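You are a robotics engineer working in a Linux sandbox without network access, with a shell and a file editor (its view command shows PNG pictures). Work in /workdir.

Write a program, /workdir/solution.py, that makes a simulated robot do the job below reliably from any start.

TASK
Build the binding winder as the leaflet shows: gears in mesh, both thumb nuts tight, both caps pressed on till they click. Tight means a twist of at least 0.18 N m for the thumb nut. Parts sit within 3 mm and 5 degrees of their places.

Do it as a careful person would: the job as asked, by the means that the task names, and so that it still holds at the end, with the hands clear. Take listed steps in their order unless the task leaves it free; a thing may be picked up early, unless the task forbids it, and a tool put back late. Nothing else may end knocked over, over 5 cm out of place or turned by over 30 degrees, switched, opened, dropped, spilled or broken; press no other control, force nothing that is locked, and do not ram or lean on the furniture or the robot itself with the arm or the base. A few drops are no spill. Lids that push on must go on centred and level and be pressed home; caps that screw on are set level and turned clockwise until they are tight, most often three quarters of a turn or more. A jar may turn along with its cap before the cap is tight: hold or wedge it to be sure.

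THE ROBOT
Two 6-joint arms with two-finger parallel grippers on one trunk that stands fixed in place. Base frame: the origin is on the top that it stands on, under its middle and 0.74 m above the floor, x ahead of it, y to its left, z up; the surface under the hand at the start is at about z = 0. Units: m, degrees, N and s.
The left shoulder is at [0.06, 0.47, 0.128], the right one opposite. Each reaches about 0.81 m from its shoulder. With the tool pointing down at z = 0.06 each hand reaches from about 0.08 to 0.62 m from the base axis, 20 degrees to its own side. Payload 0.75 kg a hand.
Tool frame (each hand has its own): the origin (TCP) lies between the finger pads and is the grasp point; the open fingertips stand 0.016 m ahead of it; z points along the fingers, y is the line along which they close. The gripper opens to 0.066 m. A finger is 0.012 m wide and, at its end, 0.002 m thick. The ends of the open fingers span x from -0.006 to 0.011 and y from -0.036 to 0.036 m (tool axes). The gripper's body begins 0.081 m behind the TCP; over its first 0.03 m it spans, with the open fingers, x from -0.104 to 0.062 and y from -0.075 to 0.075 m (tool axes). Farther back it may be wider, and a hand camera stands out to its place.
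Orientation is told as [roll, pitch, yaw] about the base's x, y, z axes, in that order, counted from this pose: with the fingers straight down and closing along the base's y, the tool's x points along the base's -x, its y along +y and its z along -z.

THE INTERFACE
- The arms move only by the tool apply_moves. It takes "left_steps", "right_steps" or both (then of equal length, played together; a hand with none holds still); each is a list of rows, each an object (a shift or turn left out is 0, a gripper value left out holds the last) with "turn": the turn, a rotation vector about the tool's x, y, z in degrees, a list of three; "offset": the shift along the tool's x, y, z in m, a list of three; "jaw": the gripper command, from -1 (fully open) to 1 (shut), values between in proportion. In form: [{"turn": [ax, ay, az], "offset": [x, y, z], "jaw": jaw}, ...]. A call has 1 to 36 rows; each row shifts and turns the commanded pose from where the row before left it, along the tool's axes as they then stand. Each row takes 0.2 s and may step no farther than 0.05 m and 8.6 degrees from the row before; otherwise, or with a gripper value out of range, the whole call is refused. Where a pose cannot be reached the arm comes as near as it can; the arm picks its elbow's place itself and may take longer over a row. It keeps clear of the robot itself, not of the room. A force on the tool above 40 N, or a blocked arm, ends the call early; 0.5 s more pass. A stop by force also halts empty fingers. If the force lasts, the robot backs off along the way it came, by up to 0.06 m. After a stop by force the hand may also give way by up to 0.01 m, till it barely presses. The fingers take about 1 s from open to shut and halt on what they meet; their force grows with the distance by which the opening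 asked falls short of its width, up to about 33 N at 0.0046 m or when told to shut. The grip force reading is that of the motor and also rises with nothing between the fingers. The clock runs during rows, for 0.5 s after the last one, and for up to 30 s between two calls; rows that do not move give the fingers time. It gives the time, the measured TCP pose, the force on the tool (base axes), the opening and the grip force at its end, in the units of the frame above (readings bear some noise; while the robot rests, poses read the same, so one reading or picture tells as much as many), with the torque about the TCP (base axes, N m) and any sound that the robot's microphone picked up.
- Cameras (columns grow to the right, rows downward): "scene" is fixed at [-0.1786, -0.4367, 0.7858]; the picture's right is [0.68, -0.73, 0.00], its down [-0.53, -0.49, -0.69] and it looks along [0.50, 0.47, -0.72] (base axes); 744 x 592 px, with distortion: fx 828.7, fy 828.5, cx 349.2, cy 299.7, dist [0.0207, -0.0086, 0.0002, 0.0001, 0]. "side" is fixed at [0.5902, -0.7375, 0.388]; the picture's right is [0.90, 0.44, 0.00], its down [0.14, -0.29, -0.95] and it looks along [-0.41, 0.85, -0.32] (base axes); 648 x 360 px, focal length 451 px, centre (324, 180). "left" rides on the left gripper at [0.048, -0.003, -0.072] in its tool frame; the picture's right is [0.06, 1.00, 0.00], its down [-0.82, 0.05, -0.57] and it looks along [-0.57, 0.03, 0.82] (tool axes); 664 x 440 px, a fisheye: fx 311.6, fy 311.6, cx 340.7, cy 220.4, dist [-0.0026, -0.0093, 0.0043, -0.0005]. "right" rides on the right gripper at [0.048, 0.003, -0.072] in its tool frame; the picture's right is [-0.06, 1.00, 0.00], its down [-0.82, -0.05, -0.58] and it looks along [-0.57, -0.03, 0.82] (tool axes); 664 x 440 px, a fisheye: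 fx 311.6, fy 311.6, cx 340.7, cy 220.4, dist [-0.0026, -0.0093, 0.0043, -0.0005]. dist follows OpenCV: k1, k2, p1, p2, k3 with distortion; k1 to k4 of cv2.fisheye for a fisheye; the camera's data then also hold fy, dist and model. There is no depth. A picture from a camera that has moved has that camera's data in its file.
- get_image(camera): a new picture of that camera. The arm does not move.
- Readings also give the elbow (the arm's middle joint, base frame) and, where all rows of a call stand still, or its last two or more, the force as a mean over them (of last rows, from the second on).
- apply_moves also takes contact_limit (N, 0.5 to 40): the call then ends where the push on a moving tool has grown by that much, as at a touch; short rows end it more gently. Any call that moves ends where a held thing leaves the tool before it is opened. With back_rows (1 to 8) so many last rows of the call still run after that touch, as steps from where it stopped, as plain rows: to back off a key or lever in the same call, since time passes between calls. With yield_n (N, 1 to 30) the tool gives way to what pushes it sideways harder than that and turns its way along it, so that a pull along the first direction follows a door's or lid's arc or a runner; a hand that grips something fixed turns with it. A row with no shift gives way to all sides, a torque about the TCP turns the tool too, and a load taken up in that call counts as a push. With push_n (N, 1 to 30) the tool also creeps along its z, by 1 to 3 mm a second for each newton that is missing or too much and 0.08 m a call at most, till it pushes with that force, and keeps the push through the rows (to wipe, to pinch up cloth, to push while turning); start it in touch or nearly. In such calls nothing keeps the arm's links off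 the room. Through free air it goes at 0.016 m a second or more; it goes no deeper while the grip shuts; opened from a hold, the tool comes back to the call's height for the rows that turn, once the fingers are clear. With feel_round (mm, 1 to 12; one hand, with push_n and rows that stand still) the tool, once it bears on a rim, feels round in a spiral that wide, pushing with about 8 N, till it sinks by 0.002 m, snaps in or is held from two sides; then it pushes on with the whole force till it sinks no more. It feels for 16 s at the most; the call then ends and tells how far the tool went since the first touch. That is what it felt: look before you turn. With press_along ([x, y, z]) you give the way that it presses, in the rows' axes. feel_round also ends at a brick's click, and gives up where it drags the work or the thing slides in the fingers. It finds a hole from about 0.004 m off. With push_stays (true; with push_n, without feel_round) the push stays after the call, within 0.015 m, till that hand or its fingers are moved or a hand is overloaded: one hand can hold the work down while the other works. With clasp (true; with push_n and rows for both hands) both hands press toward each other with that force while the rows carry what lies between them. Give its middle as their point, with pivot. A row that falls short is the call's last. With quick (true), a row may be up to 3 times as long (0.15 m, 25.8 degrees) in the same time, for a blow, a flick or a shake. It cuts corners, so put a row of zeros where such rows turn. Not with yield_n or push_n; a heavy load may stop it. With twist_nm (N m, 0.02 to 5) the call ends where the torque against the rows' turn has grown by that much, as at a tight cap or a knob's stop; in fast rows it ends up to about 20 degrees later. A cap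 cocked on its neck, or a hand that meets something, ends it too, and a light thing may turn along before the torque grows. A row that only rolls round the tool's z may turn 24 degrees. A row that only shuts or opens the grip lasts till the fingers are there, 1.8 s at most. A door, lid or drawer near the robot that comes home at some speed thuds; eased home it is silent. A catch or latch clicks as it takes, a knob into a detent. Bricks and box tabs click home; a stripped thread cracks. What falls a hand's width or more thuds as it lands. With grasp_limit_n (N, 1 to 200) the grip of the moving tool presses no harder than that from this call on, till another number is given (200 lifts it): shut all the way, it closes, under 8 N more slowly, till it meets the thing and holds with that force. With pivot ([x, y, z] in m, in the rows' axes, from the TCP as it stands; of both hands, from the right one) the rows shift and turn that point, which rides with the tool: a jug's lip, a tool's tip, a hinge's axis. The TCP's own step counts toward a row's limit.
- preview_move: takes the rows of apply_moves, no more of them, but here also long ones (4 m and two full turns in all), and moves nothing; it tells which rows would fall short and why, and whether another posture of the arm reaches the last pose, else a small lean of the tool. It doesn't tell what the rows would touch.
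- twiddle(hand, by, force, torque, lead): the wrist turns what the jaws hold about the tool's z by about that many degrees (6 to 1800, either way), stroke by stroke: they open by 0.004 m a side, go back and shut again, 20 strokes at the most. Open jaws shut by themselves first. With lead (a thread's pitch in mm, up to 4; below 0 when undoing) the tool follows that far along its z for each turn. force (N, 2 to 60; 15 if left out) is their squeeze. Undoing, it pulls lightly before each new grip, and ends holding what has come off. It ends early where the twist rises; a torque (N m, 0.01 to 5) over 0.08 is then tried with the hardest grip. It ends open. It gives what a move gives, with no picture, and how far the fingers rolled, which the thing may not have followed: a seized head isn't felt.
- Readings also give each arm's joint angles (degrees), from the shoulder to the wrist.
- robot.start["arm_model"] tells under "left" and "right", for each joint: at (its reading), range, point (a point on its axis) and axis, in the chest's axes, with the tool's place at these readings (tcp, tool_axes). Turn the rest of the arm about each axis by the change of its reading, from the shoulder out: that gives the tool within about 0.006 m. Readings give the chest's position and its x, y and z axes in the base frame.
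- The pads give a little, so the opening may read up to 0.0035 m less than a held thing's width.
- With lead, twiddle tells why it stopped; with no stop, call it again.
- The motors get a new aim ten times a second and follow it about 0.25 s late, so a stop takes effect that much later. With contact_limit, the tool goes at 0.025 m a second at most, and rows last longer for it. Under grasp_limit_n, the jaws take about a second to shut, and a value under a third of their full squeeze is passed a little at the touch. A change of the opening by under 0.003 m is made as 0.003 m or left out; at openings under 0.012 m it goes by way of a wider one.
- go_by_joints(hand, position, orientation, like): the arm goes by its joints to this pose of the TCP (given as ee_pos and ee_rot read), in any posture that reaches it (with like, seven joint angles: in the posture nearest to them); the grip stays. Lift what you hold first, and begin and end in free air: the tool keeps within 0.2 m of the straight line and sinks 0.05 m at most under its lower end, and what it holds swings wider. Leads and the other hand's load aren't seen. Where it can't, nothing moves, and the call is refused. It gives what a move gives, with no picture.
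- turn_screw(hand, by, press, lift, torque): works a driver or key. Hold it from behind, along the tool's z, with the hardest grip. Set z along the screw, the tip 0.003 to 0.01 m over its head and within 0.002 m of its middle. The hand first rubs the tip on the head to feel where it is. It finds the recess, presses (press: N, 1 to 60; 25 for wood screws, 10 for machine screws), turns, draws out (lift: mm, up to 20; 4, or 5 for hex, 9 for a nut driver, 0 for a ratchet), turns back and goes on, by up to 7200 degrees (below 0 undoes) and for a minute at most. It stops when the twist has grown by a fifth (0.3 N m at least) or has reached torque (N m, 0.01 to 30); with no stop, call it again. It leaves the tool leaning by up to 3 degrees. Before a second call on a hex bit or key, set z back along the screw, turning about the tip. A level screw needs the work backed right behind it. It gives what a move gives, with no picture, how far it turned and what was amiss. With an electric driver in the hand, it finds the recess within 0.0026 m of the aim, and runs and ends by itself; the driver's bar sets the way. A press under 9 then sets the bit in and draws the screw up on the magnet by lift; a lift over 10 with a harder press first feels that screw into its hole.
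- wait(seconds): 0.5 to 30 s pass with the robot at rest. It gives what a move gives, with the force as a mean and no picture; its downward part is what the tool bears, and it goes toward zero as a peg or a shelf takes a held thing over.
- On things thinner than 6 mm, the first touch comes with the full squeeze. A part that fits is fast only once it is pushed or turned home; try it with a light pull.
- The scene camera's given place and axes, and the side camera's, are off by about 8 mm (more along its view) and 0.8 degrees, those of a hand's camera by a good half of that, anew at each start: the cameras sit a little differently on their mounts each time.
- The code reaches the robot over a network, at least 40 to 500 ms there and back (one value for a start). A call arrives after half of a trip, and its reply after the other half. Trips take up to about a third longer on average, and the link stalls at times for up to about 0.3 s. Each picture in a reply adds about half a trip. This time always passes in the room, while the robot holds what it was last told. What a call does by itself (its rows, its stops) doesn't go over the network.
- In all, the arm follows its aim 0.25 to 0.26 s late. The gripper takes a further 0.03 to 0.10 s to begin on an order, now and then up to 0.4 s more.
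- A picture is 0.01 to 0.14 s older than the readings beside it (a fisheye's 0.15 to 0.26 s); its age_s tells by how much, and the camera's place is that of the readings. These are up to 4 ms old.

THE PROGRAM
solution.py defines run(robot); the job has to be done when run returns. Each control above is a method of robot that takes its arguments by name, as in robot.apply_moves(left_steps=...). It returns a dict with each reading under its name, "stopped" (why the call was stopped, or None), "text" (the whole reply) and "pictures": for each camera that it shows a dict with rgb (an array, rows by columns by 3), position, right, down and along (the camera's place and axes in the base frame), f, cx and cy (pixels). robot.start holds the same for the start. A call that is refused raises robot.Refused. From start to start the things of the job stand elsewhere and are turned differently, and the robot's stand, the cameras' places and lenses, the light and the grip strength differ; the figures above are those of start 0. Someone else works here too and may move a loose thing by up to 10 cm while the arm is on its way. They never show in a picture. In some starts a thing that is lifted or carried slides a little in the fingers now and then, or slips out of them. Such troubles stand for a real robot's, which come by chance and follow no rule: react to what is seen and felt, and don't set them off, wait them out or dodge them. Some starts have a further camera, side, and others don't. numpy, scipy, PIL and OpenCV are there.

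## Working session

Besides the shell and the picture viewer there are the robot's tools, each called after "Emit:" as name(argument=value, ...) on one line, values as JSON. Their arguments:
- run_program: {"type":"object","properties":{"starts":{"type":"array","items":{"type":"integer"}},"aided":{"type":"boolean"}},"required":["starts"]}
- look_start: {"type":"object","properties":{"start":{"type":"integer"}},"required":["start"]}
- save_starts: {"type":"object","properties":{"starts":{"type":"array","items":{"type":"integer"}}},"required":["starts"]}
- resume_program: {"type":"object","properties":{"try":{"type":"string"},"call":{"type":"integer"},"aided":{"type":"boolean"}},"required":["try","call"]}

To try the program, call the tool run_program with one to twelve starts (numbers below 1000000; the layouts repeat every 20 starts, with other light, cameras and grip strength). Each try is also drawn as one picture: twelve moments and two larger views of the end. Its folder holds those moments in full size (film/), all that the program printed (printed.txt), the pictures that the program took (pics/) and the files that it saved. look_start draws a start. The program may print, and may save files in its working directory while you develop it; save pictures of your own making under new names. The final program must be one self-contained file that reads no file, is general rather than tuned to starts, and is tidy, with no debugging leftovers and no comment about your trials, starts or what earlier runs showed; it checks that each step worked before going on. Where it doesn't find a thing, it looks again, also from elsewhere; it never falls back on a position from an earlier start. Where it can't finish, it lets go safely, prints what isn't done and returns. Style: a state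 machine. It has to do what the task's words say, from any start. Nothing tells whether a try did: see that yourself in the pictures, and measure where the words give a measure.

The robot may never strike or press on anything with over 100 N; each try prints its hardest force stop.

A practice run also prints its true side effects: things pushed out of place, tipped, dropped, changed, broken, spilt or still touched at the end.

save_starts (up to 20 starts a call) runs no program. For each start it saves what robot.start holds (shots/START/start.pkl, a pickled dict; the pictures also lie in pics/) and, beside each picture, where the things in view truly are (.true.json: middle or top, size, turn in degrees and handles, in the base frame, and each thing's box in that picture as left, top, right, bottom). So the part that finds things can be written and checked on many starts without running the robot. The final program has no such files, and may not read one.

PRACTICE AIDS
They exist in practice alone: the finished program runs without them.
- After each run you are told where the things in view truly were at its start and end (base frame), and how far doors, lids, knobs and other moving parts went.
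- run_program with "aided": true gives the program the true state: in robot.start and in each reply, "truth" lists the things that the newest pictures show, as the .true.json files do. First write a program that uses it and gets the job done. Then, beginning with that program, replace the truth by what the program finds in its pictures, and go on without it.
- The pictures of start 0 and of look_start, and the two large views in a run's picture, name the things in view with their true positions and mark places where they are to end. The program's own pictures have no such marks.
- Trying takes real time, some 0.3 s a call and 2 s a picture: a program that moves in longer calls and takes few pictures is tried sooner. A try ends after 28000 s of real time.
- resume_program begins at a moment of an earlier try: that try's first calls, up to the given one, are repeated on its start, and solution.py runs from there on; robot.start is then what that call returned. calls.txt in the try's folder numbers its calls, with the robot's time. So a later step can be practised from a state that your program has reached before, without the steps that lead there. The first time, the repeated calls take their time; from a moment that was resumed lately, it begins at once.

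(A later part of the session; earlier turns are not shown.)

View /workdir/o.png

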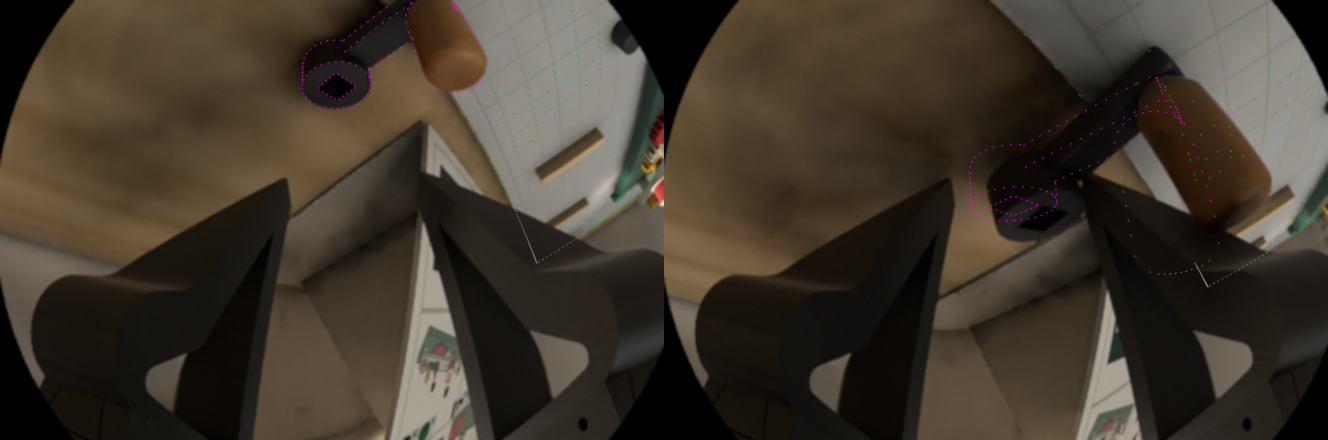

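```bash
cd /workdir; wc -l src/*.py; cat src/55_arm.py
```

```text
   157 src/10_geometry.py
   188 src/20_shapes.py
   189 src/30_view.py
    99 src/40_parts.py
   114 src/50_kinematics.py
   238 src/55_arm.py
   211 src/60_scene.py
   148 src/65_kit.py
   194 src/67_search.py
   127 src/70_plan.py
   250 src/80_skills.py
   195 src/90_job.py
  2110 total

# ---------------------------------------------------------------- arms

class Arm:
    """Moves one arm by true poses, leading each joint's aim by as much as friction holds that joint back."""
    LEAD = np.array([0.12, 0.75, 0.3, 0.15, 0.15, 0.15]) * DEG
    SLACK = np.array([0.01, 0.02, 0.02, 0.04, 0.04, 0.1]) * DEG
    SHOULDER, ELBOW, WRIST = 1, 2, [3, 4, 5]
    SHOULDER_SPRING, ELBOW_SPRING = 265, 227
    WAIST_STOP = 76 * DEG

    def __init__(self, robot, side):
        start = robot.start
        self.robot, self.side = robot, side
        self.chain = Chain(start["arm_model"][side], frame(start["chest axes"], start["chest position"]))
        self.calibration = Calibration(self.chain)
        self.roll_sign = np.sign(self.chain.axes[5] @ self.chain.tool[:3, 2])
        self.shut = self.clicked = False
        self.note(start)
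        self.aim, self.aim_known = self.q, True
        self.sag = np.array([0, -0.2, 0, 0, 0, 0]) * DEG
        self.mount = self.told_mount = inv(self.read) @ View(start["pictures"][side]).pose
        self.pictures, self.cast = 1, np.ones(3, np.float32)
        self.load = None

    def note(self, reply):
        rot = Rotation.from_euler("xyz", reply[f"{self.side}_ee_rot"], degrees=True).as_matrix()
        self.read = pose(rot @ FINGERS_DOWN, reply[f"{self.side}_ee_pos"])
        self.q = self.chain.inverse(self.read)
        self.gap = reply[f"{self.side}_finger_gap"]
        self.twist = -self.read[:3, 2] @ reply[f"{self.side}_torque"]
        self.clicked |= any(sound in str(reply.get("heard")) for sound in ("snap", "click"))
        self.reply = reply  # say(
        if reply.get("heard"): say("HEARD", reply["heard"])

    @property
    def tool(self):
        return self.calibration.tool(self.q)

    pose = tool

    def room(self, poses):
        """How far the joints stay from their ends, and the arm from being stretched, from the trunk and from swinging
        its elbow out beyond its foot, where a wall may be; an angle, below zero where the arm may not go."""
        q = self.calibration.joints(poses)
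        shoulder, elbow = self.chain.points[1:3]
        swung = apply(self.chain.links(q + self.calibration.x[:6])[1], elbow)
        inboard = (abs(shoulder[1]) + 15 * MM - np.abs(swung[..., 1])) / (100 * MM)
        margins = self.chain.room(q) - 3 * DEG, q[..., 2] - 27 * DEG, 3 * (self.WAIST_STOP - np.abs(q[..., 0])), inboard
        return np.nan_to_num(np.min(margins, 0), nan=-1.0)

    def rows(self, aims):
        """The rows that take the aim through these joint angles."""
        commands = self.chain.forward(np.vstack([self.aim, aims]))
        rows = []
        for a, b in zip(commands, commands[1:]):
            size = nudge_of(inv(a) @ b)
            pieces = between(a, b, np.linspace(0, 1, 2 + int(max(norm(size[:3]) / (8.4 * DEG), norm(size[3:]) / 0.049))))
            rows += [{"turn": (x[:3] / DEG).tolist(), "offset": x[3:].tolist()}
                     for x in nudge_of(inv(pieces[:-1]) @ pieces[1:])]
        return rows

    def play(self, rows, **limits):
        """Plays rows; gives the reason if they were stopped."""
        for first in range(0, len(rows), 36):
            reply = self.robot.apply_moves(**{f"{self.side}_steps": rows[first:first + 36]}, **limits)
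            self.note(reply)
            stopped = reply["stopped"] or next((key for key in reply if "out of reach" in key), None)
            if stopped:
                self.aim, self.aim_known = self.q, False
                return stopped
        return None

    def follow(self, path, gap=None, free=True):
        """Goes through joint angles, a row for each. Moves through free air teach it how the joints sag."""
        q, way, aims = self.q, np.zeros(6), []
        aim = q + self.sag if free else self.aim
        rate = np.where(np.abs(path[-1] - q) > 2 * DEG, 0.8, 0.5)
        for target in path:
            moving = np.abs(target - q) > self.SLACK
            way = np.where(moving, np.sign(target - q), way)
            aim = np.where(moving, target + self.sag + way * self.LEAD, aim)
            q = np.where(moving, target, q)
            aims.append(aim)
        rows = self.rows(aims)
        if gap is not None:
            rows[0]["jaw"], self.shut = self.jaw(gap), gap == 0
        stopped = self.play(rows + [{}])
        if stopped:
            raise Stopped(f"the {self.side} hand was stopped: {stopped}")
        self.aim = aim
        surprise = free * (way != 0) * (q - self.q)
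        if self.aim_known:
            self.sag = self.sag + rate * np.clip(surprise, -DEG, DEG)
        else:
            self.aim, self.aim_known = aim - surprise, bool(free and way[:3].all())

    @staticmethod
    def line(a, b, pace):
        """Poses on the straight way from a to b, easing in and out."""
        size = nudge_of(inv(a) @ b)
        return between(a, b, eased(max(norm(size[:3]) / (6.5 * DEG), norm(size[3:]) / pace)))

    def sweep(self, a, b):
        """Like a line, but the hand turns the way round that its joints allow."""
        ends = self.calibration.joints(np.array([a, b]))
        if np.isnan(ends).any():
            return np.array([a, b])
        swing = max(np.abs(ends[1] - ends[0]).max(), norm(turn_of(a[:3, :3].T @ b[:3, :3])))
        share = eased(max(swing / (6.5 * DEG), norm((b - a)[:3, 3]) / (30 * MM)))[:, None]
        turned = self.calibration.tool(ends[0] + share * (ends[1] - ends[0]))
        return pose(turned[:, :3, :3], a[:3, 3] + share * (b - a)[:3, 3])

    def swing(self, a, b):
        """The way from a to b on which the joints turn evenly."""
        ends = self.calibration.joints(np.array([a, b]))
        if np.isnan(ends).any():
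            return np.array([a, b])
        share = eased(max(np.abs(ends[1] - ends[0]).max() / (5 * DEG), norm((b - a)[:3, 3]) / (25 * MM)))[:, None]
        return self.calibration.tool(ends[0] + share * (ends[1] - ends[0]))

    def raised(self, poses, level):
        """These poses, each lifted towards a level as far as the arm can go."""
        rises = np.maximum(level - poses[:, 2, 3], 0)[:, None] * np.linspace(0, 1, 13)
        steps = shift(rises[..., None] * UP) @ poses[:, None]
        able = np.cumprod(self.room(steps)[:, 1:] > -DEG, 1)
        return steps[np.arange(len(poses)), able.sum(1)]

    def go(self, poses, **how):
        if self.room(poses).min() < -2.5 * DEG:
            raise Trouble(f"the {self.side} hand cannot reach that far")
        self.follow(self.calibration.joints(poses), **how)

    def move(self, goal, pace=15 * MM, **how):
        self.go(self.line(self.tool, goal, pace), **how)

    def slopes(self, point):
        """How a point that rides with the tool shifts, and how the tool's yaw turns, for each joint."""
        varied = self.calibration.tool(self.q + 1e-5 * np.eye(6))
        shifts = apply(varied, point) - apply(self.tool, point)
        return np.c_[shifts, turn_of(varied[:, :3, :3] @ self.tool[:3, :3].T)[:, 2]].T / 1e-5

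    def trim(self, joints, changes, **how):
        """Moves a few joints, by a row for each of the changes, while friction keeps the others where they are."""
        steps = np.zeros((len(changes), 6))
        steps[:, joints] = changes
        self.follow(self.q + steps, **how)

    def sink(self, point, depth, **how):
        """Lowers a point by the shoulder alone, which keeps it on a known line."""
        self.trim(self.SHOULDER, np.linspace(0.2, 1, 5) * -depth / self.slopes(point)[2, self.SHOULDER], **how)

    def sinking_way(self, point):
        way = self.slopes(point)[:3, self.SHOULDER]
        return -way / way[2]

    def bear(self, point, force):
        """Presses a point straight down by winding up the shoulder, and the elbow where its friction would give."""
        joints = [self.SHOULDER, self.ELBOW]
        torques = -self.slopes(point)[2, joints] * (force, max(force - 5, 0.5))
        self.trim(joints, np.linspace(0.25, 1, 4)[:, None] * torques / (self.SHOULDER_SPRING, self.ELBOW_SPRING), free=False)

    def relax(self):
        self.follow(self.q[None])

    def settle(self, tool, point=FINGERTIP, sideways=0.5 * MM, upward=1.2 * MM, twist=0.6 * DEG, run_up=DEG):
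        """Corrects until a point that rides with the tool has come to its place. The last bit is done by the wrist,
        in one quick step after a run-up, for its joints stick in small steps."""
        for leeway in np.linspace(1, 2, 12):
            miss = apply(tool, point) - apply(self.tool, point)
            askew = turn_of(tool[:3, :3] @ self.tool[:3, :3].T)
            say("   settle", miss / MM, askew / DEG)
            if norm(askew[:2]) > 1.3 * DEG * leeway or max(norm(miss[:2]), abs(miss[2])) > 4 * MM:
                self.move(tool, pace=2 * MM)
            elif abs(miss[2]) > upward * leeway:
                self.sink(point, -miss[2])
            elif norm(miss[:2]) > sideways * leeway or abs(askew[2]) > twist * leeway:
                slopes = self.slopes(point)[np.ix_([0, 1, 3], self.WRIST)]
                step = np.linalg.solve(slopes, np.r_[miss[:2], askew[2]])
                step *= norm((slopes * step).T / (sideways, sideways, twist)) > 0.6
                back = -np.sign(step) * run_up * (np.abs(step) < 1.2 * DEG)
                self.trim(self.WRIST, [back, back, step])
            else:
                break

    @property
    def rolled(self):
        return self.roll_sign * self.aim[5]

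    def roll(self, angle, step, **limits):
        """Turns the last joint alone, clockwise seen from behind. Tells whether the twist has stopped it."""
        count = int(abs(angle) / step + 0.999) or 1
        stopped = self.play([{"turn": [0, 0, angle / count / DEG]}] * count + [{}], **limits)
        if not stopped:
            self.aim = self.aim + np.eye(6)[5] * self.roll_sign * angle
        elif "torque" not in stopped:
            raise Stopped(f"the {self.side} hand was stopped: {stopped}")
        return bool(stopped)

    @staticmethod
    def jaw(gap):
        return float(np.clip(1 - 2 * gap / WIDE_OPEN, -1, 1))

    def grip(self, gap):
        self.shut = gap == 0
        self.play([{"jaw": self.jaw(gap)}, {}])

    def holds(self):
        return self.shut and self.gap > 2.5 * MM

    def pause(self):
        self.note(self.robot.wait(seconds=0.5))

    def picture(self):
        """A picture of the hand's camera, with the pose that the calibration expects and the fingers masked."""
        view = View(self.robot.get_image(camera=self.side)["pictures"][self.side])
        self.pictures += 1
        drift = nudge_of(inv(self.told_mount) @ inv(self.read) @ view.pose)
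        if norm(drift[3:]) < 1.2 * MM:
            self.told_mount = self.told_mount @ nudge(drift / self.pictures)
        self.q = self.chain.inverse(view.pose @ inv(self.told_mount))
        view.pose, view.cast = self.tool @ self.mount, self.cast
        hidden = np.zeros(view.clear.shape, np.uint8)
        for outline in both_fingers(FINGER_OUTLINE, self.gap):
            points = np.linspace(outline, np.roll(outline, -1, 0), 8, axis=1).reshape(-1, 3)
            cv2.fillPoly(hidden, [np.int32(view.project(apply(inv(self.mount), points)))], 1)
        view.free = view.clear & (cv2.dilate(hidden, np.ones((5, 5), np.uint8)) == 0)
        return view

    def find_mount(self, picture):
        """Measures how the camera sits on the hand from where it sees the open fingers."""
        view, edges, told = View(picture), finger_edges(self.gap), inv(self.told_mount)
        guesses = shift(lattice(span(10, 1.25), span(10, 1.25), span(18, 2)) * MM) @ told
        guess = guesses[np.argmax(view.match(edges[::2], guesses, 3))]
        fit = Fit([(view, np.eye(4), lambda eye: edges)], guess, stiffness(0.5, 4), centre=told)
        self.mount = inv(fit.pose)
        return fit.share > 0.5
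```

```bash
cd /workdir; cat src/80_skills.py
```

```text
# ---------------------------------------------------------------- skills

def hand_at(x, y, z, yaw=0, lean=0):
    return upright((x, y, z), yaw * DEG) @ spin(Y, lean * DEG) @ pose(FINGERS_DOWN)


class Worker:
    """Looks at, takes, carries and fits the parts with two arms, one at a time."""
    PARKING = {"left": hand_at(0.39, 0.36, 0.19, -15), "right": hand_at(0.39, -0.34, 0.19, 15)}
    STROKE = 160 * DEG
    SNUG, TIGHT = 0.15, (0.25, 0.25, 0.22, 0.22, 0.2, 0.2, 0.2, 0.2)

    def __init__(self, robot, parts):
        self.parts = parts
        self.scene = Scene(parts)
        self.finder = Finder(self.scene)
        self.arms = [Arm(robot, side) for side in self.PARKING]
        self.planner = Planner(self.scene, self.arms)

    # ------------------------------------------------------------ getting about

    def look(self, arm):
        """Takes a picture, and brings the arm's calibration and the winder's pose up to date."""
        view = arm.picture()
        if self.scene.orient(arm, view) or len(arm.calibration.sightings) > 3:
            self.scene.track_base(view)
            for part in self.parts:
                if part.carrier is self.scene.base:
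                    self.finder.follow_turn(part, view)
        return view

    def park(self, arm):
        goal = self.PARKING[arm.side]
        if norm((arm.tool - goal)[:3, 3]) > 50 * MM:
            arm.go(self.planner.way(arm, goal, arm.gap) if self.scene.mapped else arm.sweep(arm.tool, goal))

    def make_room(self, arm):
        for other in self.arms:
            if other is not arm:
                self.park(other)

    def travel(self, arm, goal, gap=None):
        self.make_room(arm)
        poses = self.planner.way(arm, goal, max(gap or 0, arm.gap)) if self.scene.mapped else arm.sweep(arm.tool, goal)
        arm.go(poses, gap=gap)

    def rise(self, arm, height):
        """Goes straight up, as far as the arm can."""
        arm.move(arm.raised(arm.tool[None], arm.tool[2, 3] + height)[0], pace=10 * MM)

    def back_off(self, arm):
        """After a setback: forgets a load that is gone, opens fingers that grip something fixed, and gains height."""
        arm.pause()
        if arm.load and not arm.holds():
            arm.load.forget()
            arm.load = None
        if arm.holds() and not arm.load:
            arm.grip(arm.gap + 12 * MM)
        if self.scene.mapped and arm.tool[2, 3] < 0.14:
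            self.rise(arm, 35 * MM)

    # ------------------------------------------------------------ taking and leaving

    def spot_again(self, arm, part, reach):
        view, was = self.look(arm), part.pose
        if not self.finder.follow(part, view, reach) or norm((part.pose - was)[:3, 3]) > 5 * MM:
            raise Trouble(f"the {part.name} is not where it was")

    @staticmethod
    def close_on(arm, part):
        arm.grip(0)
        say("grip", arm.gap / MM) if arm.load or not isinstance(part, Nut) else 0
        if abs(arm.gap - part.width + MM) > 3.5 * MM:
            arm.grip(part.opening())
            raise Trouble(f"the fingers did not get the {part.name}")

    def take(self, arm, part, grasp):
        above = shift(UP * part.headroom()) @ grasp
        self.travel(arm, part.pose @ above, part.opening())
        self.spot_again(arm, part, 9 * MM)
        arm.go(np.vstack([arm.line(arm.tool, part.pose @ above, 5 * MM),
                          arm.line(part.pose @ above, part.pose @ grasp, 10 * MM)]))
        self.spot_again(arm, part, 3 * MM)
        arm.settle(part.pose @ grasp, sideways=1.3 * MM, upward=MM, twist=1.5 * DEG, run_up=0)
        in_hand = inv(arm.tool) @ part.pose
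        self.close_on(arm, part)
        arm.load, part.carrier, part.local = part, arm, in_hand
        arm.move(shift(UP * 12 * MM) @ arm.tool, pace=5 * MM)
        self.finder.vote(part, [self.check_load(arm)])

    def check_load(self, arm):
        """Sees how the part lies in the fingers now."""
        part = arm.load
        if not arm.holds():
            raise Trouble(f"the {part.name} has slipped out of the {arm.side} hand")
        view = self.look(arm)
        if not self.finder.follow_held(part, view):
            raise Trouble(f"the {part.name} has shifted in the {arm.side} hand")
        return view

    def let_go(self, arm, carrier=None):
        part, arm.load = arm.load, None
        part.put(part.pose, carrier)
        arm.relax()
        arm.grip(part.opening())
        self.rise(arm, part.headroom())

    def lower(self, arm, goal, most):
        """Lets the load down to a pose in stages, and bears on it with up to `most` newtons where it sticks."""
        part, force = arm.load, 0
        while force <= most and not arm.clicked:
            left = part.pose[2, 3] - goal[2, 3]
            if left < 0.6 * MM:
                break
            if force:
                arm.bear(part.local[:3, 3], force)
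            else:
                arm.move(shift(UP * max(left - 7 * MM, 0)) @ goal @ inv(part.local), pace=3 * MM, free=False)
            say("  lower", left / MM, force, (part.pose - goal)[:3, 3] / MM, np.array(arm.reply[arm.side + "_wrist_force"]))
            force = 0 if part.pose[2, 3] - goal[2, 3] < left - 3 * MM else force + 4

    def put_down(self, arm, place):
        part = arm.load
        self.travel(arm, shift(UP * 25 * MM) @ place @ inv(part.local))
        self.finder.follow_held(part, self.look(arm))
        self.lower(arm, shift(-UP * MM) @ place, 4)
        self.let_go(arm)
        part.put(upright((*part.pose[:2, 3], place[2, 3]), yaw_of(part.pose)))

    # ------------------------------------------------------------ fitting

    def above_seat(self, part, height, offset=np.eye(4)):
        return shift(UP * height) @ part.nearest_seat(self.scene.base) @ offset

    def aim_at_pin(self, arm, gate, offset):
        """Holds the part just above the tip of its pin."""
        part = arm.load
        arm.move(self.above_seat(part, gate + 4 * MM) @ inv(part.local), pace=4 * MM)
        self.check_load(arm)
        if self.scene.base_lost:
            raise Trouble("the base is not where it was")
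        foot = part.local[:3, 3]
        goal = shift(-3 * MM * arm.sinking_way(foot)) @ self.above_seat(part, gate, offset)
        arm.settle(goal @ inv(part.local), foot, sideways=part.aim, twist=part.twist)
        say("aimed", self.seat_error(part))

    def aim_at_teeth(self, arm, gate, offset):
        """Turns a gear on its axle, just above its mate's teeth."""
        part = arm.load
        self.lower(arm, self.above_seat(part, gate + 5 * MM), 4)
        arm.move(self.above_seat(part, gate + 3 * MM, offset) @ inv(part.local), pace=2 * MM, free=False)
        say("meshing", self.seat_error(part))

    def slips_over(self, arm, gate):
        """Sinks the part and leans on it lightly; tells whether it has gone past the gate."""
        part, base = arm.load, self.scene.base

        def past():
            return arm.clicked or part.height(base) < gate - 2.4 * MM
        arm.sink(part.local[:3, 3], part.height(base) - gate + 3 * MM, free=False)
        for force in (4, 7):
            if not past():
                say("  bear", self.seat_error(part)[3:])
                arm.bear(part.local[:3, 3], force)
        say("gate", gate / MM, self.seat_error(part), "PASS" if past() and part.over_seat(base) else "MISS")
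        return past() and part.over_seat(base)

    def mount(self, arm):
        """Brings the load to its seat, or as far down as it goes without being screwed."""
        part, base = arm.load, self.scene.base
        seat = self.planner.best_goal(arm, part, inv(part.local), part.seats(base))[0]
        if seat is None:
            raise Trouble(f"the {part.name} cannot be fitted with this grasp")
        self.travel(arm, shift(UP * (part.gates[0] + 18 * MM)) @ seat @ inv(part.local))
        view = self.check_load(arm)
        if part.mate:
            self.finder.vote(part.mate, [view])
        arm.clicked = False
        for number, gate in enumerate(part.gates):
            for offset in part.offsets(number):
                (self.aim_at_teeth if number else self.aim_at_pin)(arm, gate, offset)
                if self.slips_over(arm, gate):
                    break
            else:
                raise Trouble(f"the {part.name} does not slip onto its place")
        self.lower(arm, self.above_seat(part, part.rest), part.push)
        say("seated", self.seat_error(part), arm.clicked)
        part.fastened = arm.clicked and isinstance(part, Cap)
        if not part.fastened:
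            arm.relax()
            self.finder.follow_held(part, self.look(arm))
            if not part.over_seat(base) or part.height(base) > max(part.rest, 0) + 3.5 * MM:
                raise Trouble(f"the {part.name} does not go down")

    def seat_error(self, part): return nudge_of(inv(part.nearest_seat(self.scene.base)) @ part.pose) / spreads(1, 1)  # say(

    # ------------------------------------------------------------ fastening

    def grip_nut(self, arm, nut):
        """Takes a nut on its stud at a height that suits all of its travel, and keeps a light load on it."""
        self.look(arm)
        if self.scene.base_lost:
            raise Trouble("the base is not where it was")
        place = apply(self.scene.base.pose, nut.seat + UP * (nut.rest + 2 * MM))
        tool = upright(place, yaw_of(arm.tool @ pose(FINGERS_DOWN))) @ pose(FINGERS_DOWN) @ shift(-nut.pinch)
        arm.settle(tool, nut.pinch, sideways=0.8 * MM, upward=MM, twist=5 * DEG)
        self.close_on(arm, nut)
        arm.bear(nut.pinch, 4)

    def tighten(self, nut):
        """Runs a nut down in quick strokes until it is snug, then turns it slowly until the twist says it is tight."""
        arm, tool = self.planner.from_above(nut)
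        self.travel(arm, shift(UP * (nut.rest + 30 * MM)) @ tool, nut.opening())
        snug, twists = False, list(self.TIGHT)
        for _ in range(20):
            arm.roll((-25 * DEG if snug else -self.STROKE) - arm.rolled, 23 * DEG)
            self.grip_nut(arm, nut)
            begun = arm.q[5]  # say(
            if snug:
                nut.fastened = arm.roll(50 * DEG, 1.5 * DEG, twist_nm=twists.pop(0))
                say("slow", (arm.q[5] - begun) / DEG, arm.twist * 100, arm.gap / MM, nut.fastened)
                snug = nut.fastened or len(twists) % 2
                if nut.fastened:
                    arm.roll(5 * DEG, DEG)
                    say("final", (arm.q[5] - begun) / DEG, arm.twist * 100)
            else:
                snug = arm.roll(self.STROKE - arm.rolled, 15 * DEG, twist_nm=self.SNUG)
                say("stroke", (arm.q[5] - begun) / DEG, arm.twist * 100, arm.gap / MM, snug, (apply(arm.tool, nut.pinch) - apply(self.scene.base.pose, nut.seat)) / MM)
            arm.grip(nut.opening())
            if nut.fastened or not twists:
                break
        self.rise(arm, nut.headroom())
        return arm

    def press(self, cap):
        """Pushes a cap that sits on its peg home with the shut fingers."""
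        arm, tool = self.planner.from_above(cap)
        top = cap.height(self.scene.base) + cap.solid.height - cap.tips
        self.travel(arm, shift(UP * (top + 20 * MM)) @ tool, 0)
        arm.settle(shift(UP * (top + 3 * MM)) @ tool, sideways=MM, twist=5 * DEG)
        arm.clicked = False
        arm.sink(FINGERTIP, 4 * MM, free=False)
        for force in range(4, cap.push + 1, 4):
            if not arm.clicked:
                arm.bear(FINGERTIP, force)
        cap.fastened = arm.clicked
        self.rise(arm, 45 * MM)
        return arm
```

```bash
cd /workdir; cat src/90_job.py
```

```text
# ---------------------------------------------------------------- the job

class Job:
    """A state machine: each state is a method that does its step and returns the next state."""
    VIEWPOINTS = {"left": ((0.28, 0.08, 0.19, 0, 0), (0.42, 0.2, 0.16, 10, 10), (0.40, 0.40, 0.16, -30, 15),
                           (0.22, 0.36, 0.15, 0, 35), (0.2, 0.16, 0.17, -20, 25)),
                  "right": ((0.28, -0.05, 0.19, 0, 0), (0.42, -0.1, 0.16, -10, 10), (0.42, -0.27, 0.16, 30, 15),
                            (0.22, -0.24, 0.15, 0, 30), (0.21, -0.04, 0.16, 20, 25))}
    PATIENCE = 8

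    def __init__(self, robot):
        self.robot = robot
        self.parts = kit()
        self.worker = Worker(robot, self.parts)
        self.scene, self.finder, self.planner = self.worker.scene, self.worker.finder, self.worker.planner
        self.arm = self.worker.arms[0]
        self.part = self.move = None
        self.setbacks = self.misfits = 0

    def run(self):
        state = self.survey
        while state:
            say("==", state.__name__, self.part and self.part.name, self.arm.reply["clock"])
            try:
                state = state()
            except (Trouble, self.robot.Refused, np.linalg.LinAlgError) as trouble:
                print(f"{state.__name__}: {trouble}")
                say("TROUBLE", trouble)
                self.setbacks += 1
                state = self.recover if self.setbacks <= self.PATIENCE else self.finish

    def viewpoints(self, turned=0):
        """Arms with poses from which their cameras cover the board and the table round it."""
        return [(arm, hand_at(x, y, z + abs(turned) / 2000, yaw + turned, lean)) for arm in self.worker.arms
                for x, y, z, yaw, lean in self.VIEWPOINTS[arm.side] if not arm.load]

    def views_from(self, viewpoints):
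        for arm, tool in viewpoints:
            try:
                self.worker.travel(arm, tool, WIDE_OPEN)
            except Stopped:
                raise
            except Trouble as trouble:
                say("no view", trouble)
                continue
            self.arm = arm
            view = self.worker.look(arm)
            if view.oriented:
                yield view

    def survey(self):
        """Finds the board, the base and the parts, and calibrates both arms on the way."""
        arms = self.worker.arms
        for arm in arms:
            arm.find_mount(self.robot.start["pictures"][arm.side])
        views = list(self.views_from(self.viewpoints(15 * self.setbacks * (-1) ** self.setbacks)))
        if min(len(arm.calibration.sightings) for arm in arms) < 3:
            raise Trouble("the board and the base were not seen well enough")
        self.scene.complete(arms, views)
        self.finder.vote(self.scene.base, views)
        for part in self.parts:
            self.finder.find(part, views)
        return self.choose

    def choose(self):
        """Takes up the next part in the leaflet's order, once all parts have been found."""
        self.setbacks = self.misfits = 0
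        self.planner.shunned = []
        self.part = next((part for part in self.parts if part.pose is None), None)
        if self.part:
            return self.search
        plate, nuts = self.parts[3], [part for part in self.parts if isinstance(part, Nut)]
        if not plate.done:
            self.scene.sticks.put(plate.pose if self.scene.sticks.pose is None else self.scene.sticks.pose)
            places = sorted((nut.pose for nut in nuts), key=lambda T: (inv(self.scene.base.pose) @ T)[1, 3])
            for nut, place in zip(nuts, places):
                nut.put(place)
        self.part = next((part for part in self.parts if not part.done), None)
        return self.plan if self.part else self.finish

    def search(self):
        """Looks for the part, and for the base if that has gone, first near where they were."""
        part, held = self.part, self.part.carrier in self.worker.arms
        near = self.scene.base.pose if held or part.last_seen is None else part.last_seen
        if not held:
            part.forget()
        views = []
        for turned in (0, 40, -40):
            viewpoints = sorted(self.viewpoints(turned), key=lambda pair: norm((pair[1] - near)[:2, 3]) + 0.08 * (pair[0] is not self.arm))
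            for view in self.views_from(viewpoints):
                views.append(view)
                if not held:
                    self.finder.find(part, views)
                if part.pose is not None and not self.scene.base_lost and (held or len(self.finder.showing(views, part.pose)) > 1):
                    return self.mount if held else self.check if part.over_seat(self.scene.base) else self.resume
        raise Trouble(f"the {'base' if self.scene.base_lost else part.name} was not found")

    def resume(self):
        turn_has_come = all(part.done for part in self.parts[:self.parts.index(self.part)])
        return self.plan if turn_has_come and all(part.pose is not None for part in self.parts) else self.choose

    def plan(self):
        part = self.part
        move = self.move = self.planner.route(part)
        say(move.arm.side, move.to_seat, "lean", np.degrees(np.arccos(-move.grasp[2, 2])), "at", part.pose[:3, 3] / MM, tilt_of(part.pose) / DEG, "yaw", yaw_of(part.pose @ move.grasp @ pose(FINGERS_DOWN)) / DEG, yaw_of(move.goal @ move.grasp @ pose(FINGERS_DOWN)) / DEG)
        return self.pick

    def pick(self):
        self.arm, self.misfits = self.move.arm, 0
        self.planner.shunned.append((self.arm, self.part.pose @ self.move.grasp))
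        self.worker.take(self.arm, self.part, self.move.grasp)
        self.planner.shunned.pop()
        return self.mount if self.move.to_seat else self.hand_over

    def hand_over(self):
        """Leaves the part where it can be taken better."""
        arm, part = self.arm, self.part
        goals = self.move.goal @ spin(UP, span(90, 15) * DEG)
        goal = self.planner.best_goal(arm, part, inv(part.local), goals[np.argsort(np.abs(span(90, 15)))][:3])[0]
        self.worker.put_down(arm, self.planner.nearby_spot(arm) if goal is None else goal)
        return self.plan

    def put_aside(self):
        self.planner.shunned.append((self.arm, self.move.goal @ self.move.grasp))
        self.worker.put_down(self.arm, self.planner.nearby_spot(self.arm))
        return self.search

    def mount(self):
        self.arm = self.part.carrier
        self.misfits += 1
        self.worker.mount(self.arm)
        self.worker.let_go(self.arm, self.scene.base)
        return self.check

    def check(self):
        """Sees how the part sits on its pin."""
        part, base = self.part, self.scene.base
        if norm((self.arm.tool - part.pose)[:2, 3]) > 60 * MM:
            self.arm, tool = self.planner.from_above(part)
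            self.worker.travel(self.arm, shift(UP * (part.height(base) + part.headroom())) @ tool)
        if not self.finder.follow_seated(part, self.worker.look(self.arm)):
            raise Trouble(f"the {part.name} is not on its pin")
        height, tilt = part.height(base), tilt_of(part.pose)
        say("check", self.worker.seat_error(part), part.fastened)
        if height < 2.5 * MM and tilt < 3 * DEG and (part.fastened or not part.needs_fastening):
            part.put(base.pose @ upright(part.seat, yaw_of(inv(base.pose) @ part.pose)), base)
            part.done = True
            return self.choose
        if part.needs_fastening and height < part.gates[0] - 1.5 * MM:
            return self.fasten
        self.setbacks += 1
        return self.plan if self.setbacks <= self.PATIENCE else self.finish

    def fasten(self):
        self.setbacks += 1
        if self.setbacks > self.PATIENCE:
            return self.finish
        part = self.part
        part.fastened = False
        self.arm = (self.worker.tighten if isinstance(part, Nut) else self.worker.press)(part)
        if part.fastened:
            part.put(self.scene.base.pose @ shift(part.seat), self.scene.base)
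        return self.check

    def recover(self):
        """Gets the hands clear of the work and goes on from how things stand."""
        for arm in self.worker.arms:
            self.worker.back_off(arm)
        if not self.scene.mapped:
            return self.survey
        if self.part.carrier not in self.worker.arms or self.scene.base_lost:
            return self.search
        self.arm = self.part.carrier
        return self.mount if self.misfits < 2 and self.move.to_seat else self.put_aside

    def finish(self):
        """Puts down what is still held, takes the hands away and tells what is not done."""
        for arm in self.worker.arms:
            for step in (self.worker.back_off, self.put_away, self.worker.park):
                try:
                    step(arm)
                except (Trouble, self.robot.Refused) as trouble:
                    print(f"finish: {trouble}")
        left = [part.name for part in self.parts if not part.done]
        print("Not done: " + ", ".join(left) if left else "The winder is built.")

    def put_away(self, arm):
        if arm.load:
            self.worker.put_down(arm, self.planner.nearby_spot(arm))


def run(robot):
    Job(robot).run()
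```

```bash
cd /workdir; cat src/60_scene.py src/65_kit.py
```

```text
# ---------------------------------------------------------------- what stands where

class Thing:
    """Something with a known shape. Its pose is kept in the frame of what carries it: a hand, the base or the world."""

    def __init__(self, name, solid, lookalikes=(), telltale=None):
        """At the turns in `lookalikes` it looks the same but for the solid `telltale`."""
        self.name, self.solid = name, solid
        self.lookalikes, self.telltale = lookalikes, telltale
        self.carrier = self.local = self.last_seen = None

    @property
    def pose(self):
        return self.carrier.pose @ self.local if self.carrier else self.local

    def put(self, T, carrier=None):
        self.carrier, self.local = carrier, inv(carrier.pose) @ T if carrier else T

    def forget(self):
        if self.pose is not None:
            self.last_seen = self.pose
        self.carrier = self.local = None

    def edges(self, eye):
        T = self.pose
        return self.solid.edges(apply(inv(T), eye)).moved(T)


def blobs(mask, least):
    """The outlines of a mask's patches, the largest first."""
    outlines = cv2.findContours(np.uint8(mask), cv2.RETR_EXTERNAL, cv2.CHAIN_APPROX_NONE)[0]
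    return [outline[:, 0] for outline in sorted(outlines, key=cv2.contourArea, reverse=True)
            if cv2.contourArea(outline) >= least]


class Scene:
    def __init__(self, parts=()):
        self.board, self.base = Thing("board", BOARD), Thing("base", BASE, (0, np.pi), Solid(*BASE.prisms[3:5]))
        self.leaflet, self.sticks = Thing("leaflet", LEAFLET), Thing("sticks", STICKS)
        self.things = [self.base, self.sticks, *parts]
        self.random = np.random.default_rng(0)
        self.mapped = self.base_lost = False

    def known(self, *but):
        return [thing for thing in self.things if thing.pose is not None and thing not in but]

    def clearance(self, points, *but):
        """How far the nearest of these points stays from the table, the robot's trunk and all that is known."""
        points = points.reshape(-1, 3)
        nearest = min(points[:, 2].min(), norm(points[:, :2]).min() - TRUNK_RADIUS)
        for thing in [self.board, *self.known(*but)] + [self.leaflet] * (self.leaflet not in but):
            local = apply(inv(thing.pose), points)
            near = (norm(local[:, :2]) < thing.solid.reach + nearest) & (local[:, 2] < thing.solid.height + nearest)
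            if near.any():
                nearest = min(nearest, thing.solid.distance(local[near]).min())
        return nearest

    def unhidden(self, points, eye, *but):
        seen = np.ones(len(points), bool)
        for thing in self.known(*but):
            back = inv(thing.pose)
            seen &= ~thing.solid.hides(apply(back, points), apply(back, eye))
        return seen

    def outlines(self, eye):
        edges = Edges.join([self.base.edges(eye), self.board.edges(eye)])
        return edges[self.unhidden(edges.points, eye)]

    def board_marks(self, eye):
        grid = GRID.moved(self.board.pose)
        edges = Edges.join([self.board.edges(eye), grid[norm(grid.points - eye) < 1.5 * eye[2] + 0.06]])
        return edges[self.unhidden(edges.points, eye)]

    def in_sight(self, thing, T, feature=None):
        """A source of the edges, in its own frame, that a thing or one of its features would show at this pose."""
        def source(eye):
            edges = (feature or thing.solid).edges(eye)
            return edges[self.unhidden(apply(T, edges.points), apply(T, eye), thing)]
        return source

    def spot_base(self, view):
        """The base's pose as this view alone would have it, found by its colour and size."""
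        red, green, blue = np.moveaxis(view.rgb, 2, 0)
        for outline in blobs(view.free & (green > 1.2 * red + 4) & (green > 0.9 * blue), 2000)[:3]:
            middle, sides, angle = cv2.minAreaRect(np.float32(view.on_level(outline, 25 * MM)[:, :2]))
            if not (0.22 < max(sides) < 0.36 and 0.07 < min(sides) < 0.14):
                continue
            yaw = angle * DEG + np.pi / 2 * (sides[0] > sides[1])
            fits = [Fit([(view, view.pose, BASE.edges)], upright((*middle, BOARD.height), yaw + flip),
                        stiffness(5, 30), (20, 10, 5, 2)) for flip in (0, np.pi)]
            fit = max(fits, key=lambda fit: fit.share)
            if fit.share > 0.55 and fit.count > 120:
                return fit.pose
        return None

    def spot_board(self, view):
        """Takes the world's frame from a first view of the base and of the board under it."""
        spotted = self.spot_base(view)
        if spotted is None:
            return False
        self.base.put(upright((*spotted[:2, 3], BOARD.height), yaw_of(spotted)))
        view.pose = self.base.pose @ inv(spotted) @ view.pose
        around = upright((*spotted[:2, 3], 0), wrap(yaw_of(spotted), np.pi))
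        offsets = lattice(span(110, 4), span(230, 4), (0,)) * MM
        guesses = around @ shift(offsets[np.argsort(norm(offsets))])
        rims = BOARD.edges(apply(inv(around), view.pose[:3, 3]))
        for index in np.argsort(-view.match(rims, inv(view.pose) @ guesses, 2.5))[:12:2]:
            self.board.put(guesses[index])
            fit = Fit([(view, view.pose, self.board.edges)], np.eye(4), stiffness((1, 1, 3), 10), (12, 6, 3))
            fit = Fit([(view, view.pose, self.board_marks)], fit.pose, stiffness(1, 10), (3, 2))
            if self.convincing(fit):
                found = fit.pose @ self.board.pose
                self.board.put(upright((*found[:2, 3], 0), yaw_of(found)))
                return True
        self.base.forget()
        self.board.forget()
        return False

    def complete(self, arms, views):
        """Moves the world's frame to the robot's foot, and closes off the space behind the board for the leaflet."""
        foot = np.mean([arm.calibration.x[6:12] for arm in arms], 0)
        change = inv(upright((foot[3], foot[4], 0), foot[2]))
        for arm in arms:
            arm.calibration.rebase(change)
        for view in views:
            view.pose = change @ view.pose
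        for thing in (self.board, self.base):
            thing.put(change @ thing.pose)
        self.leaflet.put(self.board.pose @ shift(X * (BOARD.prisms[0].half[0] + 13 * MM)) @ spin(Y, -LEAFLET_SLOPE))
        self.mapped = True

    def orient(self, arm, view):
        """Corrects the view's pose by the board, and lets the arm learn from it."""
        if self.board.pose is None and not self.spot_board(view):
            return False
        carry = adjoint(arm.tool)
        doubt = carry @ arm.calibration.doubt(arm.q) @ carry.T
        for guess, reaches, covariance in self.guesses(view, doubt):
            prior = np.linalg.inv(covariance)
            start = Fit([(view, np.eye(4), self.outlines)], guess, prior, reaches).pose if reaches else guess
            fit = Fit([(view, np.eye(4), self.board_marks)], start, prior, (4, 2), centre=guess)
            if self.convincing(fit):
                view.pose, view.oriented = inv(fit.pose), True
                tool = view.pose @ inv(arm.mount)
                carry = adjoint(inv(tool))
                seen = fit.information - prior + stiffness(10, 100)
                arm.calibration.learn(arm.q, tool, 2 * carry @ np.linalg.inv(seen) @ carry.T)
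                arm.calibration.pin(arm.q, tool)
                grey = np.median(view.sample(view.rgb, view.pixels(fit.edges.points)), 0)
                arm.cast = view.cast = grey / grey[1]
                return True
        return False

    def guesses(self, view, doubt):
        """Poses of the world in the camera's frame to start from, how far to search, and how unsure they are."""
        expected = inv(view.pose)
        draws = expected @ nudge(self.random.multivariate_normal(np.zeros(6), doubt, 400))
        blur = np.std(view.project(apply(draws, view.on_level(view.centre, BOARD.height))), 0).max()
        if blur < 3:
            yield expected, (), doubt
        if blur < 12:
            yield expected, (12, 6), doubt
        spotted = self.spot_base(view)
        if spotted is not None:
            flip = spin(UP, np.pi * (spotted[:3, 0] @ self.base.pose[:3, 0] < 0))
            yield expected @ spotted @ flip @ inv(self.base.pose), (8, 4), np.linalg.inv(stiffness(3, 20))
        edges = self.outlines(view.pose[:3, 3])
        edges = edges[view.within(view.free, view.pixels(edges.points))]
        if len(edges) > 20:
            draws[0] = expected
            for index in np.argsort(-view.match(edges, draws, 4))[:3]:
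                yield draws[index], (16, 8, 4), 2 * doubt

    def convincing(self, fit):
        """Whether the grid's lines were found in both directions."""
        lines = fit.edges.kind == Edges.LINE
        lengthwise = np.abs(fit.edges.along @ self.board.pose[:3, 1]) > 0.7
        return all(fit.hits[chosen].sum() > 0.25 * chosen.sum() + 8 for chosen in (lines & lengthwise, lines & ~lengthwise))

    def track_base(self, view):
        """Keeps the base's place up to date, for it slides when it is pushed."""
        base = self.base.pose

        def source(eye):
            eye = apply(base, eye)
            groups = [(thing, thing.edges(eye)) for thing in self.things if self.base in (thing, thing.carrier)]
            return Edges.join([edges[self.unhidden(edges.points, eye, thing)] for thing, edges in groups]).moved(inv(base))
        prior = stiffness((0.01, 0.01, 0.4), (0.8, 0.8, 0.01))
        fit = Fit([(view, view.pose, source)], base, prior, (4, 2))
        if fit.count < 40:
            return
        fits = [Fit([(view, view.pose, source)], base, prior / 9, (14, 7, 3, 2))]
        if max(fit.share, fits[0].share) < 0.7:
            offsets = lattice(span(4, 1), span(14, 2), span(14, 2), (0,))
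            offsets = offsets[np.argsort(norm(offsets))]
            guesses = base @ upright(offsets[:, 1:] * MM, offsets[:, 0] * DEG)
            guess = guesses[np.argmax(view.match(fit.edges[::2], inv(view.pose) @ guesses, 2))]
            fits.append(Fit([(view, view.pose, source)], guess, prior / 9, (6, 3, 2)))
        fit = max([fit] + [other for other in fits if other.share > fit.share + 0.05], key=lambda fit: fit.share)
        found = fit.pose if fit.share > 0.5 else None
        if found is None and self.mapped and (self.base_lost or fit.count > 100 and fit.share < 0.35):
            found = self.spot_base(view)
            self.base_lost = found is None
        if found is not None:
            found = upright((*found[:2, 3], BOARD.height), yaw_of(base) + wrap(yaw_of(found) - yaw_of(base), np.pi))
            moved = norm(apply(found, BASE.prisms[0].points) - apply(base, BASE.prisms[0].points)).max()
            if moved > 2.5 * MM or BASE.distance(apply(inv(base), view.pose[:3, 3])) < 0.16 or not self.mapped:
                self.base.put(found)
            self.base_lost = False
        say("  base %.2f" % fit.share, fit.count, nudge_of(inv(base) @ self.base.pose)[2:5] / spreads(1, 1)[2:5], view.oriented) if self.mapped and (fit.share < 0.65 or not view.oriented or norm((base - self.base.pose)[:3, 3]) > 0.5 * MM) else 0


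# ---------------------------------------------------------------- the parts and where they belong

class Part(Thing):
    """A piece of the kit; its dimensions are given in mm.

    paint, mark: its colour, and the circle that it is spotted by (y, z, radius, radius of the paint)
    seat: its place along and above the base
    width, tips: how wide it is where the fingers take it, and how high their tips then are
    gates: the heights above the seat at which it has to slip over something
    mate: the gear that it meshes with or sits on"""
    trial_yaws = near_yaws = (0,)
    grasp_yaws = np.arange(0, 360, 15)
    leans = (0, 15, -15, 25, -25, 35, -35)
    pinch = FINGERTIP
    aim, twist, sway = 0.5 * MM, 3 * DEG, 0.4
    raised = (0,)
    rest, push, needs_fastening = 0.0, 8, False

    def __init__(self, name, solid, paint, mark, seat, width, tips, gates, mate=None):
        super().__init__(name, solid)
        self.paint, self.mark, self.mark_radii = paint, np.array([0, *mark[:2]]) * MM, np.array(mark[2:]) * MM
        self.seat = np.array([0, *seat]) * MM
        self.width, self.tips, self.gates = width * MM, tips * MM, np.array(gates) * MM
        self.mate = mate
        self.fastened = self.done = False

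    def yaws(self, base):
        """The yaws, counted from the base's, at which it fits."""
        return np.arange(0, 360, 15) * DEG

    def seats(self, base):
        return base.pose @ upright(self.seat, self.yaws(base))

    def nearest_seat(self, base):
        seats = self.seats(base)
        return seats[np.argmin(np.abs(yaw_of(inv(seats) @ self.pose)))]

    def height(self, base):
        return self.pose[2, 3] - base.pose[2, 3] - self.seat[2]

    def stops(self):
        """The heights above its seat at which it can come to rest on its pin."""
        return {0.0, abs(self.rest), *self.gates}

    def over_seat(self, base):
        return norm(apply(inv(base.pose), self.pose[:3, 3])[:2] - self.seat[:2]) < 3 * MM

    def grasps(self, leans):
        """Poses of the tool in the part's frame, and how far each leans."""
        yaw, lean = lattice(self.grasp_yaws, leans).T * DEG
        height = self.tips + 5.5 * MM * np.abs(np.sin(lean))
        return upright(height[:, None] * UP, yaw) @ spin(Y, lean) @ pose(FINGERS_DOWN) @ shift(-self.pinch), lean

    def opening(self):
        return min(self.width + 14 * MM, WIDE_OPEN)

    def headroom(self):
        """How far above the grasp the open fingers are clear of it."""
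        return max(self.solid.height - self.tips + 12 * MM, 45 * MM)

    def offsets(self, gate):
        """Where to aim, try after try, when it catches at a gate."""
        return [np.eye(4)] * 2 + [upright(apply(spin(UP, 2.4 * k), X * (0.7 + 0.12 * k) * MM)) for k in range(8)]

    def corners(self):
        """Points round its foot."""
        return np.vstack([prism.points[::3] + UP * prism.z0 for prism in self.solid.prisms if not prism.hole])


class Gear(Part):
    twist, sway = 0.6 * DEG, 2

    def __init__(self, *args, **kw):
        super().__init__(*args, **kw)
        self.pitch = self.solid.prisms[0].pitch
        self.trial_yaws = self.near_yaws = self.pitch * np.array([0, 1, -1]) / 3
        if isinstance(self.solid.prisms[2], Block):
            self.lookalikes, self.telltale = np.arange(0, 89 * DEG, self.pitch), Solid(*self.solid.prisms[2:4])

    def yaws(self, base):
        if self.mate is None:
            return np.arange(4) * np.pi / 2
        ahead = wrap(yaw_of(inv(base.pose) @ self.mate.pose) - np.pi / 2, self.mate.pitch) / self.mate.pitch
        return -np.pi / 2 + self.pitch * (np.arange(round(2 * np.pi / self.pitch)) + 0.5 - ahead)

    def offsets(self, gate):
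        return spin(UP, self.pitch * np.array([0, 0, 1, -1, 2, -2, 3, -3, 4]) / 8) if gate else super().offsets(gate)


class Plate(Part):
    trial_yaws = np.arange(0, 360, 3) * DEG
    grasp_yaws = (90, 270)
    leans = (0, 10, -10, 20, -20)
    twist, sway = 0.2 * DEG, 2
    raised = (12 * MM, 0)

    def __init__(self, *args):
        super().__init__(*args)
        self.lookalikes, self.telltale = (0, np.pi), Solid(PLATE.prisms[3])

    def yaws(self, base):
        return np.zeros(1)


class Nut(Part):
    pinch = FINGERTIP * UP
    rest, push, needs_fastening = 5.8 * MM, 4, True

    def stops(self):
        return {*np.linspace(0, self.rest, 4), *self.gates}


class Reel(Part):
    trial_yaws = np.arange(-45, 45, 10) * DEG
    twist, sway = 0.8 * DEG, 2

    def yaws(self, base):
        return yaw_of(inv(base.pose) @ self.mate.pose) + np.arange(4) * np.pi / 2


class Crank(Reel):
    trial_yaws = np.arange(0, 360, 8) * DEG
    grasp_yaws = np.r_[span(45, 15), 180 + span(45, 15)]

    def yaws(self, base):
        yaws = super().yaws(base)
        return yaws[[np.argmin(np.sin(yaws))]]


class Cap(Part):
    aim = 0.3 * MM
    rest, push, needs_fastening = -2 * MM, 24, True


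def kit():
    """The parts in the leaflet's order."""
    large = Gear("large gear", LARGE_GEAR, "red", (0, 10, 35.5, 26), (-51.5, 18), 19.6, 13.5, (22.2,))
    middle = Gear("middle gear", MIDDLE_GEAR, "white", (0, 10, 23.5, 16), (9, 18), 20, 13, (28.2, 10), large)
    small = Gear("small gear", SMALL_GEAR, "yellow", (0, 10, 17.5, 12), (51.5, 18), 19.6, 13.5, (22.2, 10), middle)
    return [large, middle, small,
            Plate("bridge plate", PLATE, "white", (51.5, 8.2, 10.8, 15), (0, 40.1), 40, 0.5, (18,)),
            *(Nut("thumb nut", NUT, "yellow", (0, 15.5, 12.9, 8), (y, 48.3), 25.9, 4, (9.8,)) for y in STUDS),
            Reel("reel", REEL, "white", (0, 23.7, 28, 18), (51.5, 49.3), 56.1, 15, (24,), small),
            Crank("crank", CRANK, "black", (0, 13.4, 12.8, 9.5), (-51.5, 49.5), 25.7, 3.5, (13.8,), large),
            Cap("crank cap", CRANK_CAP, "black", (0, 12.8, 9.3, 5), (-51.5, 63.3), 18.6, 3.5, (6.9,), large),
            Cap("reel cap", REEL_CAP, "green", (0, 12.9, 13.8, 8), (51.5, 73.3), 27.7, 3.5, (6.9,), small)]
```

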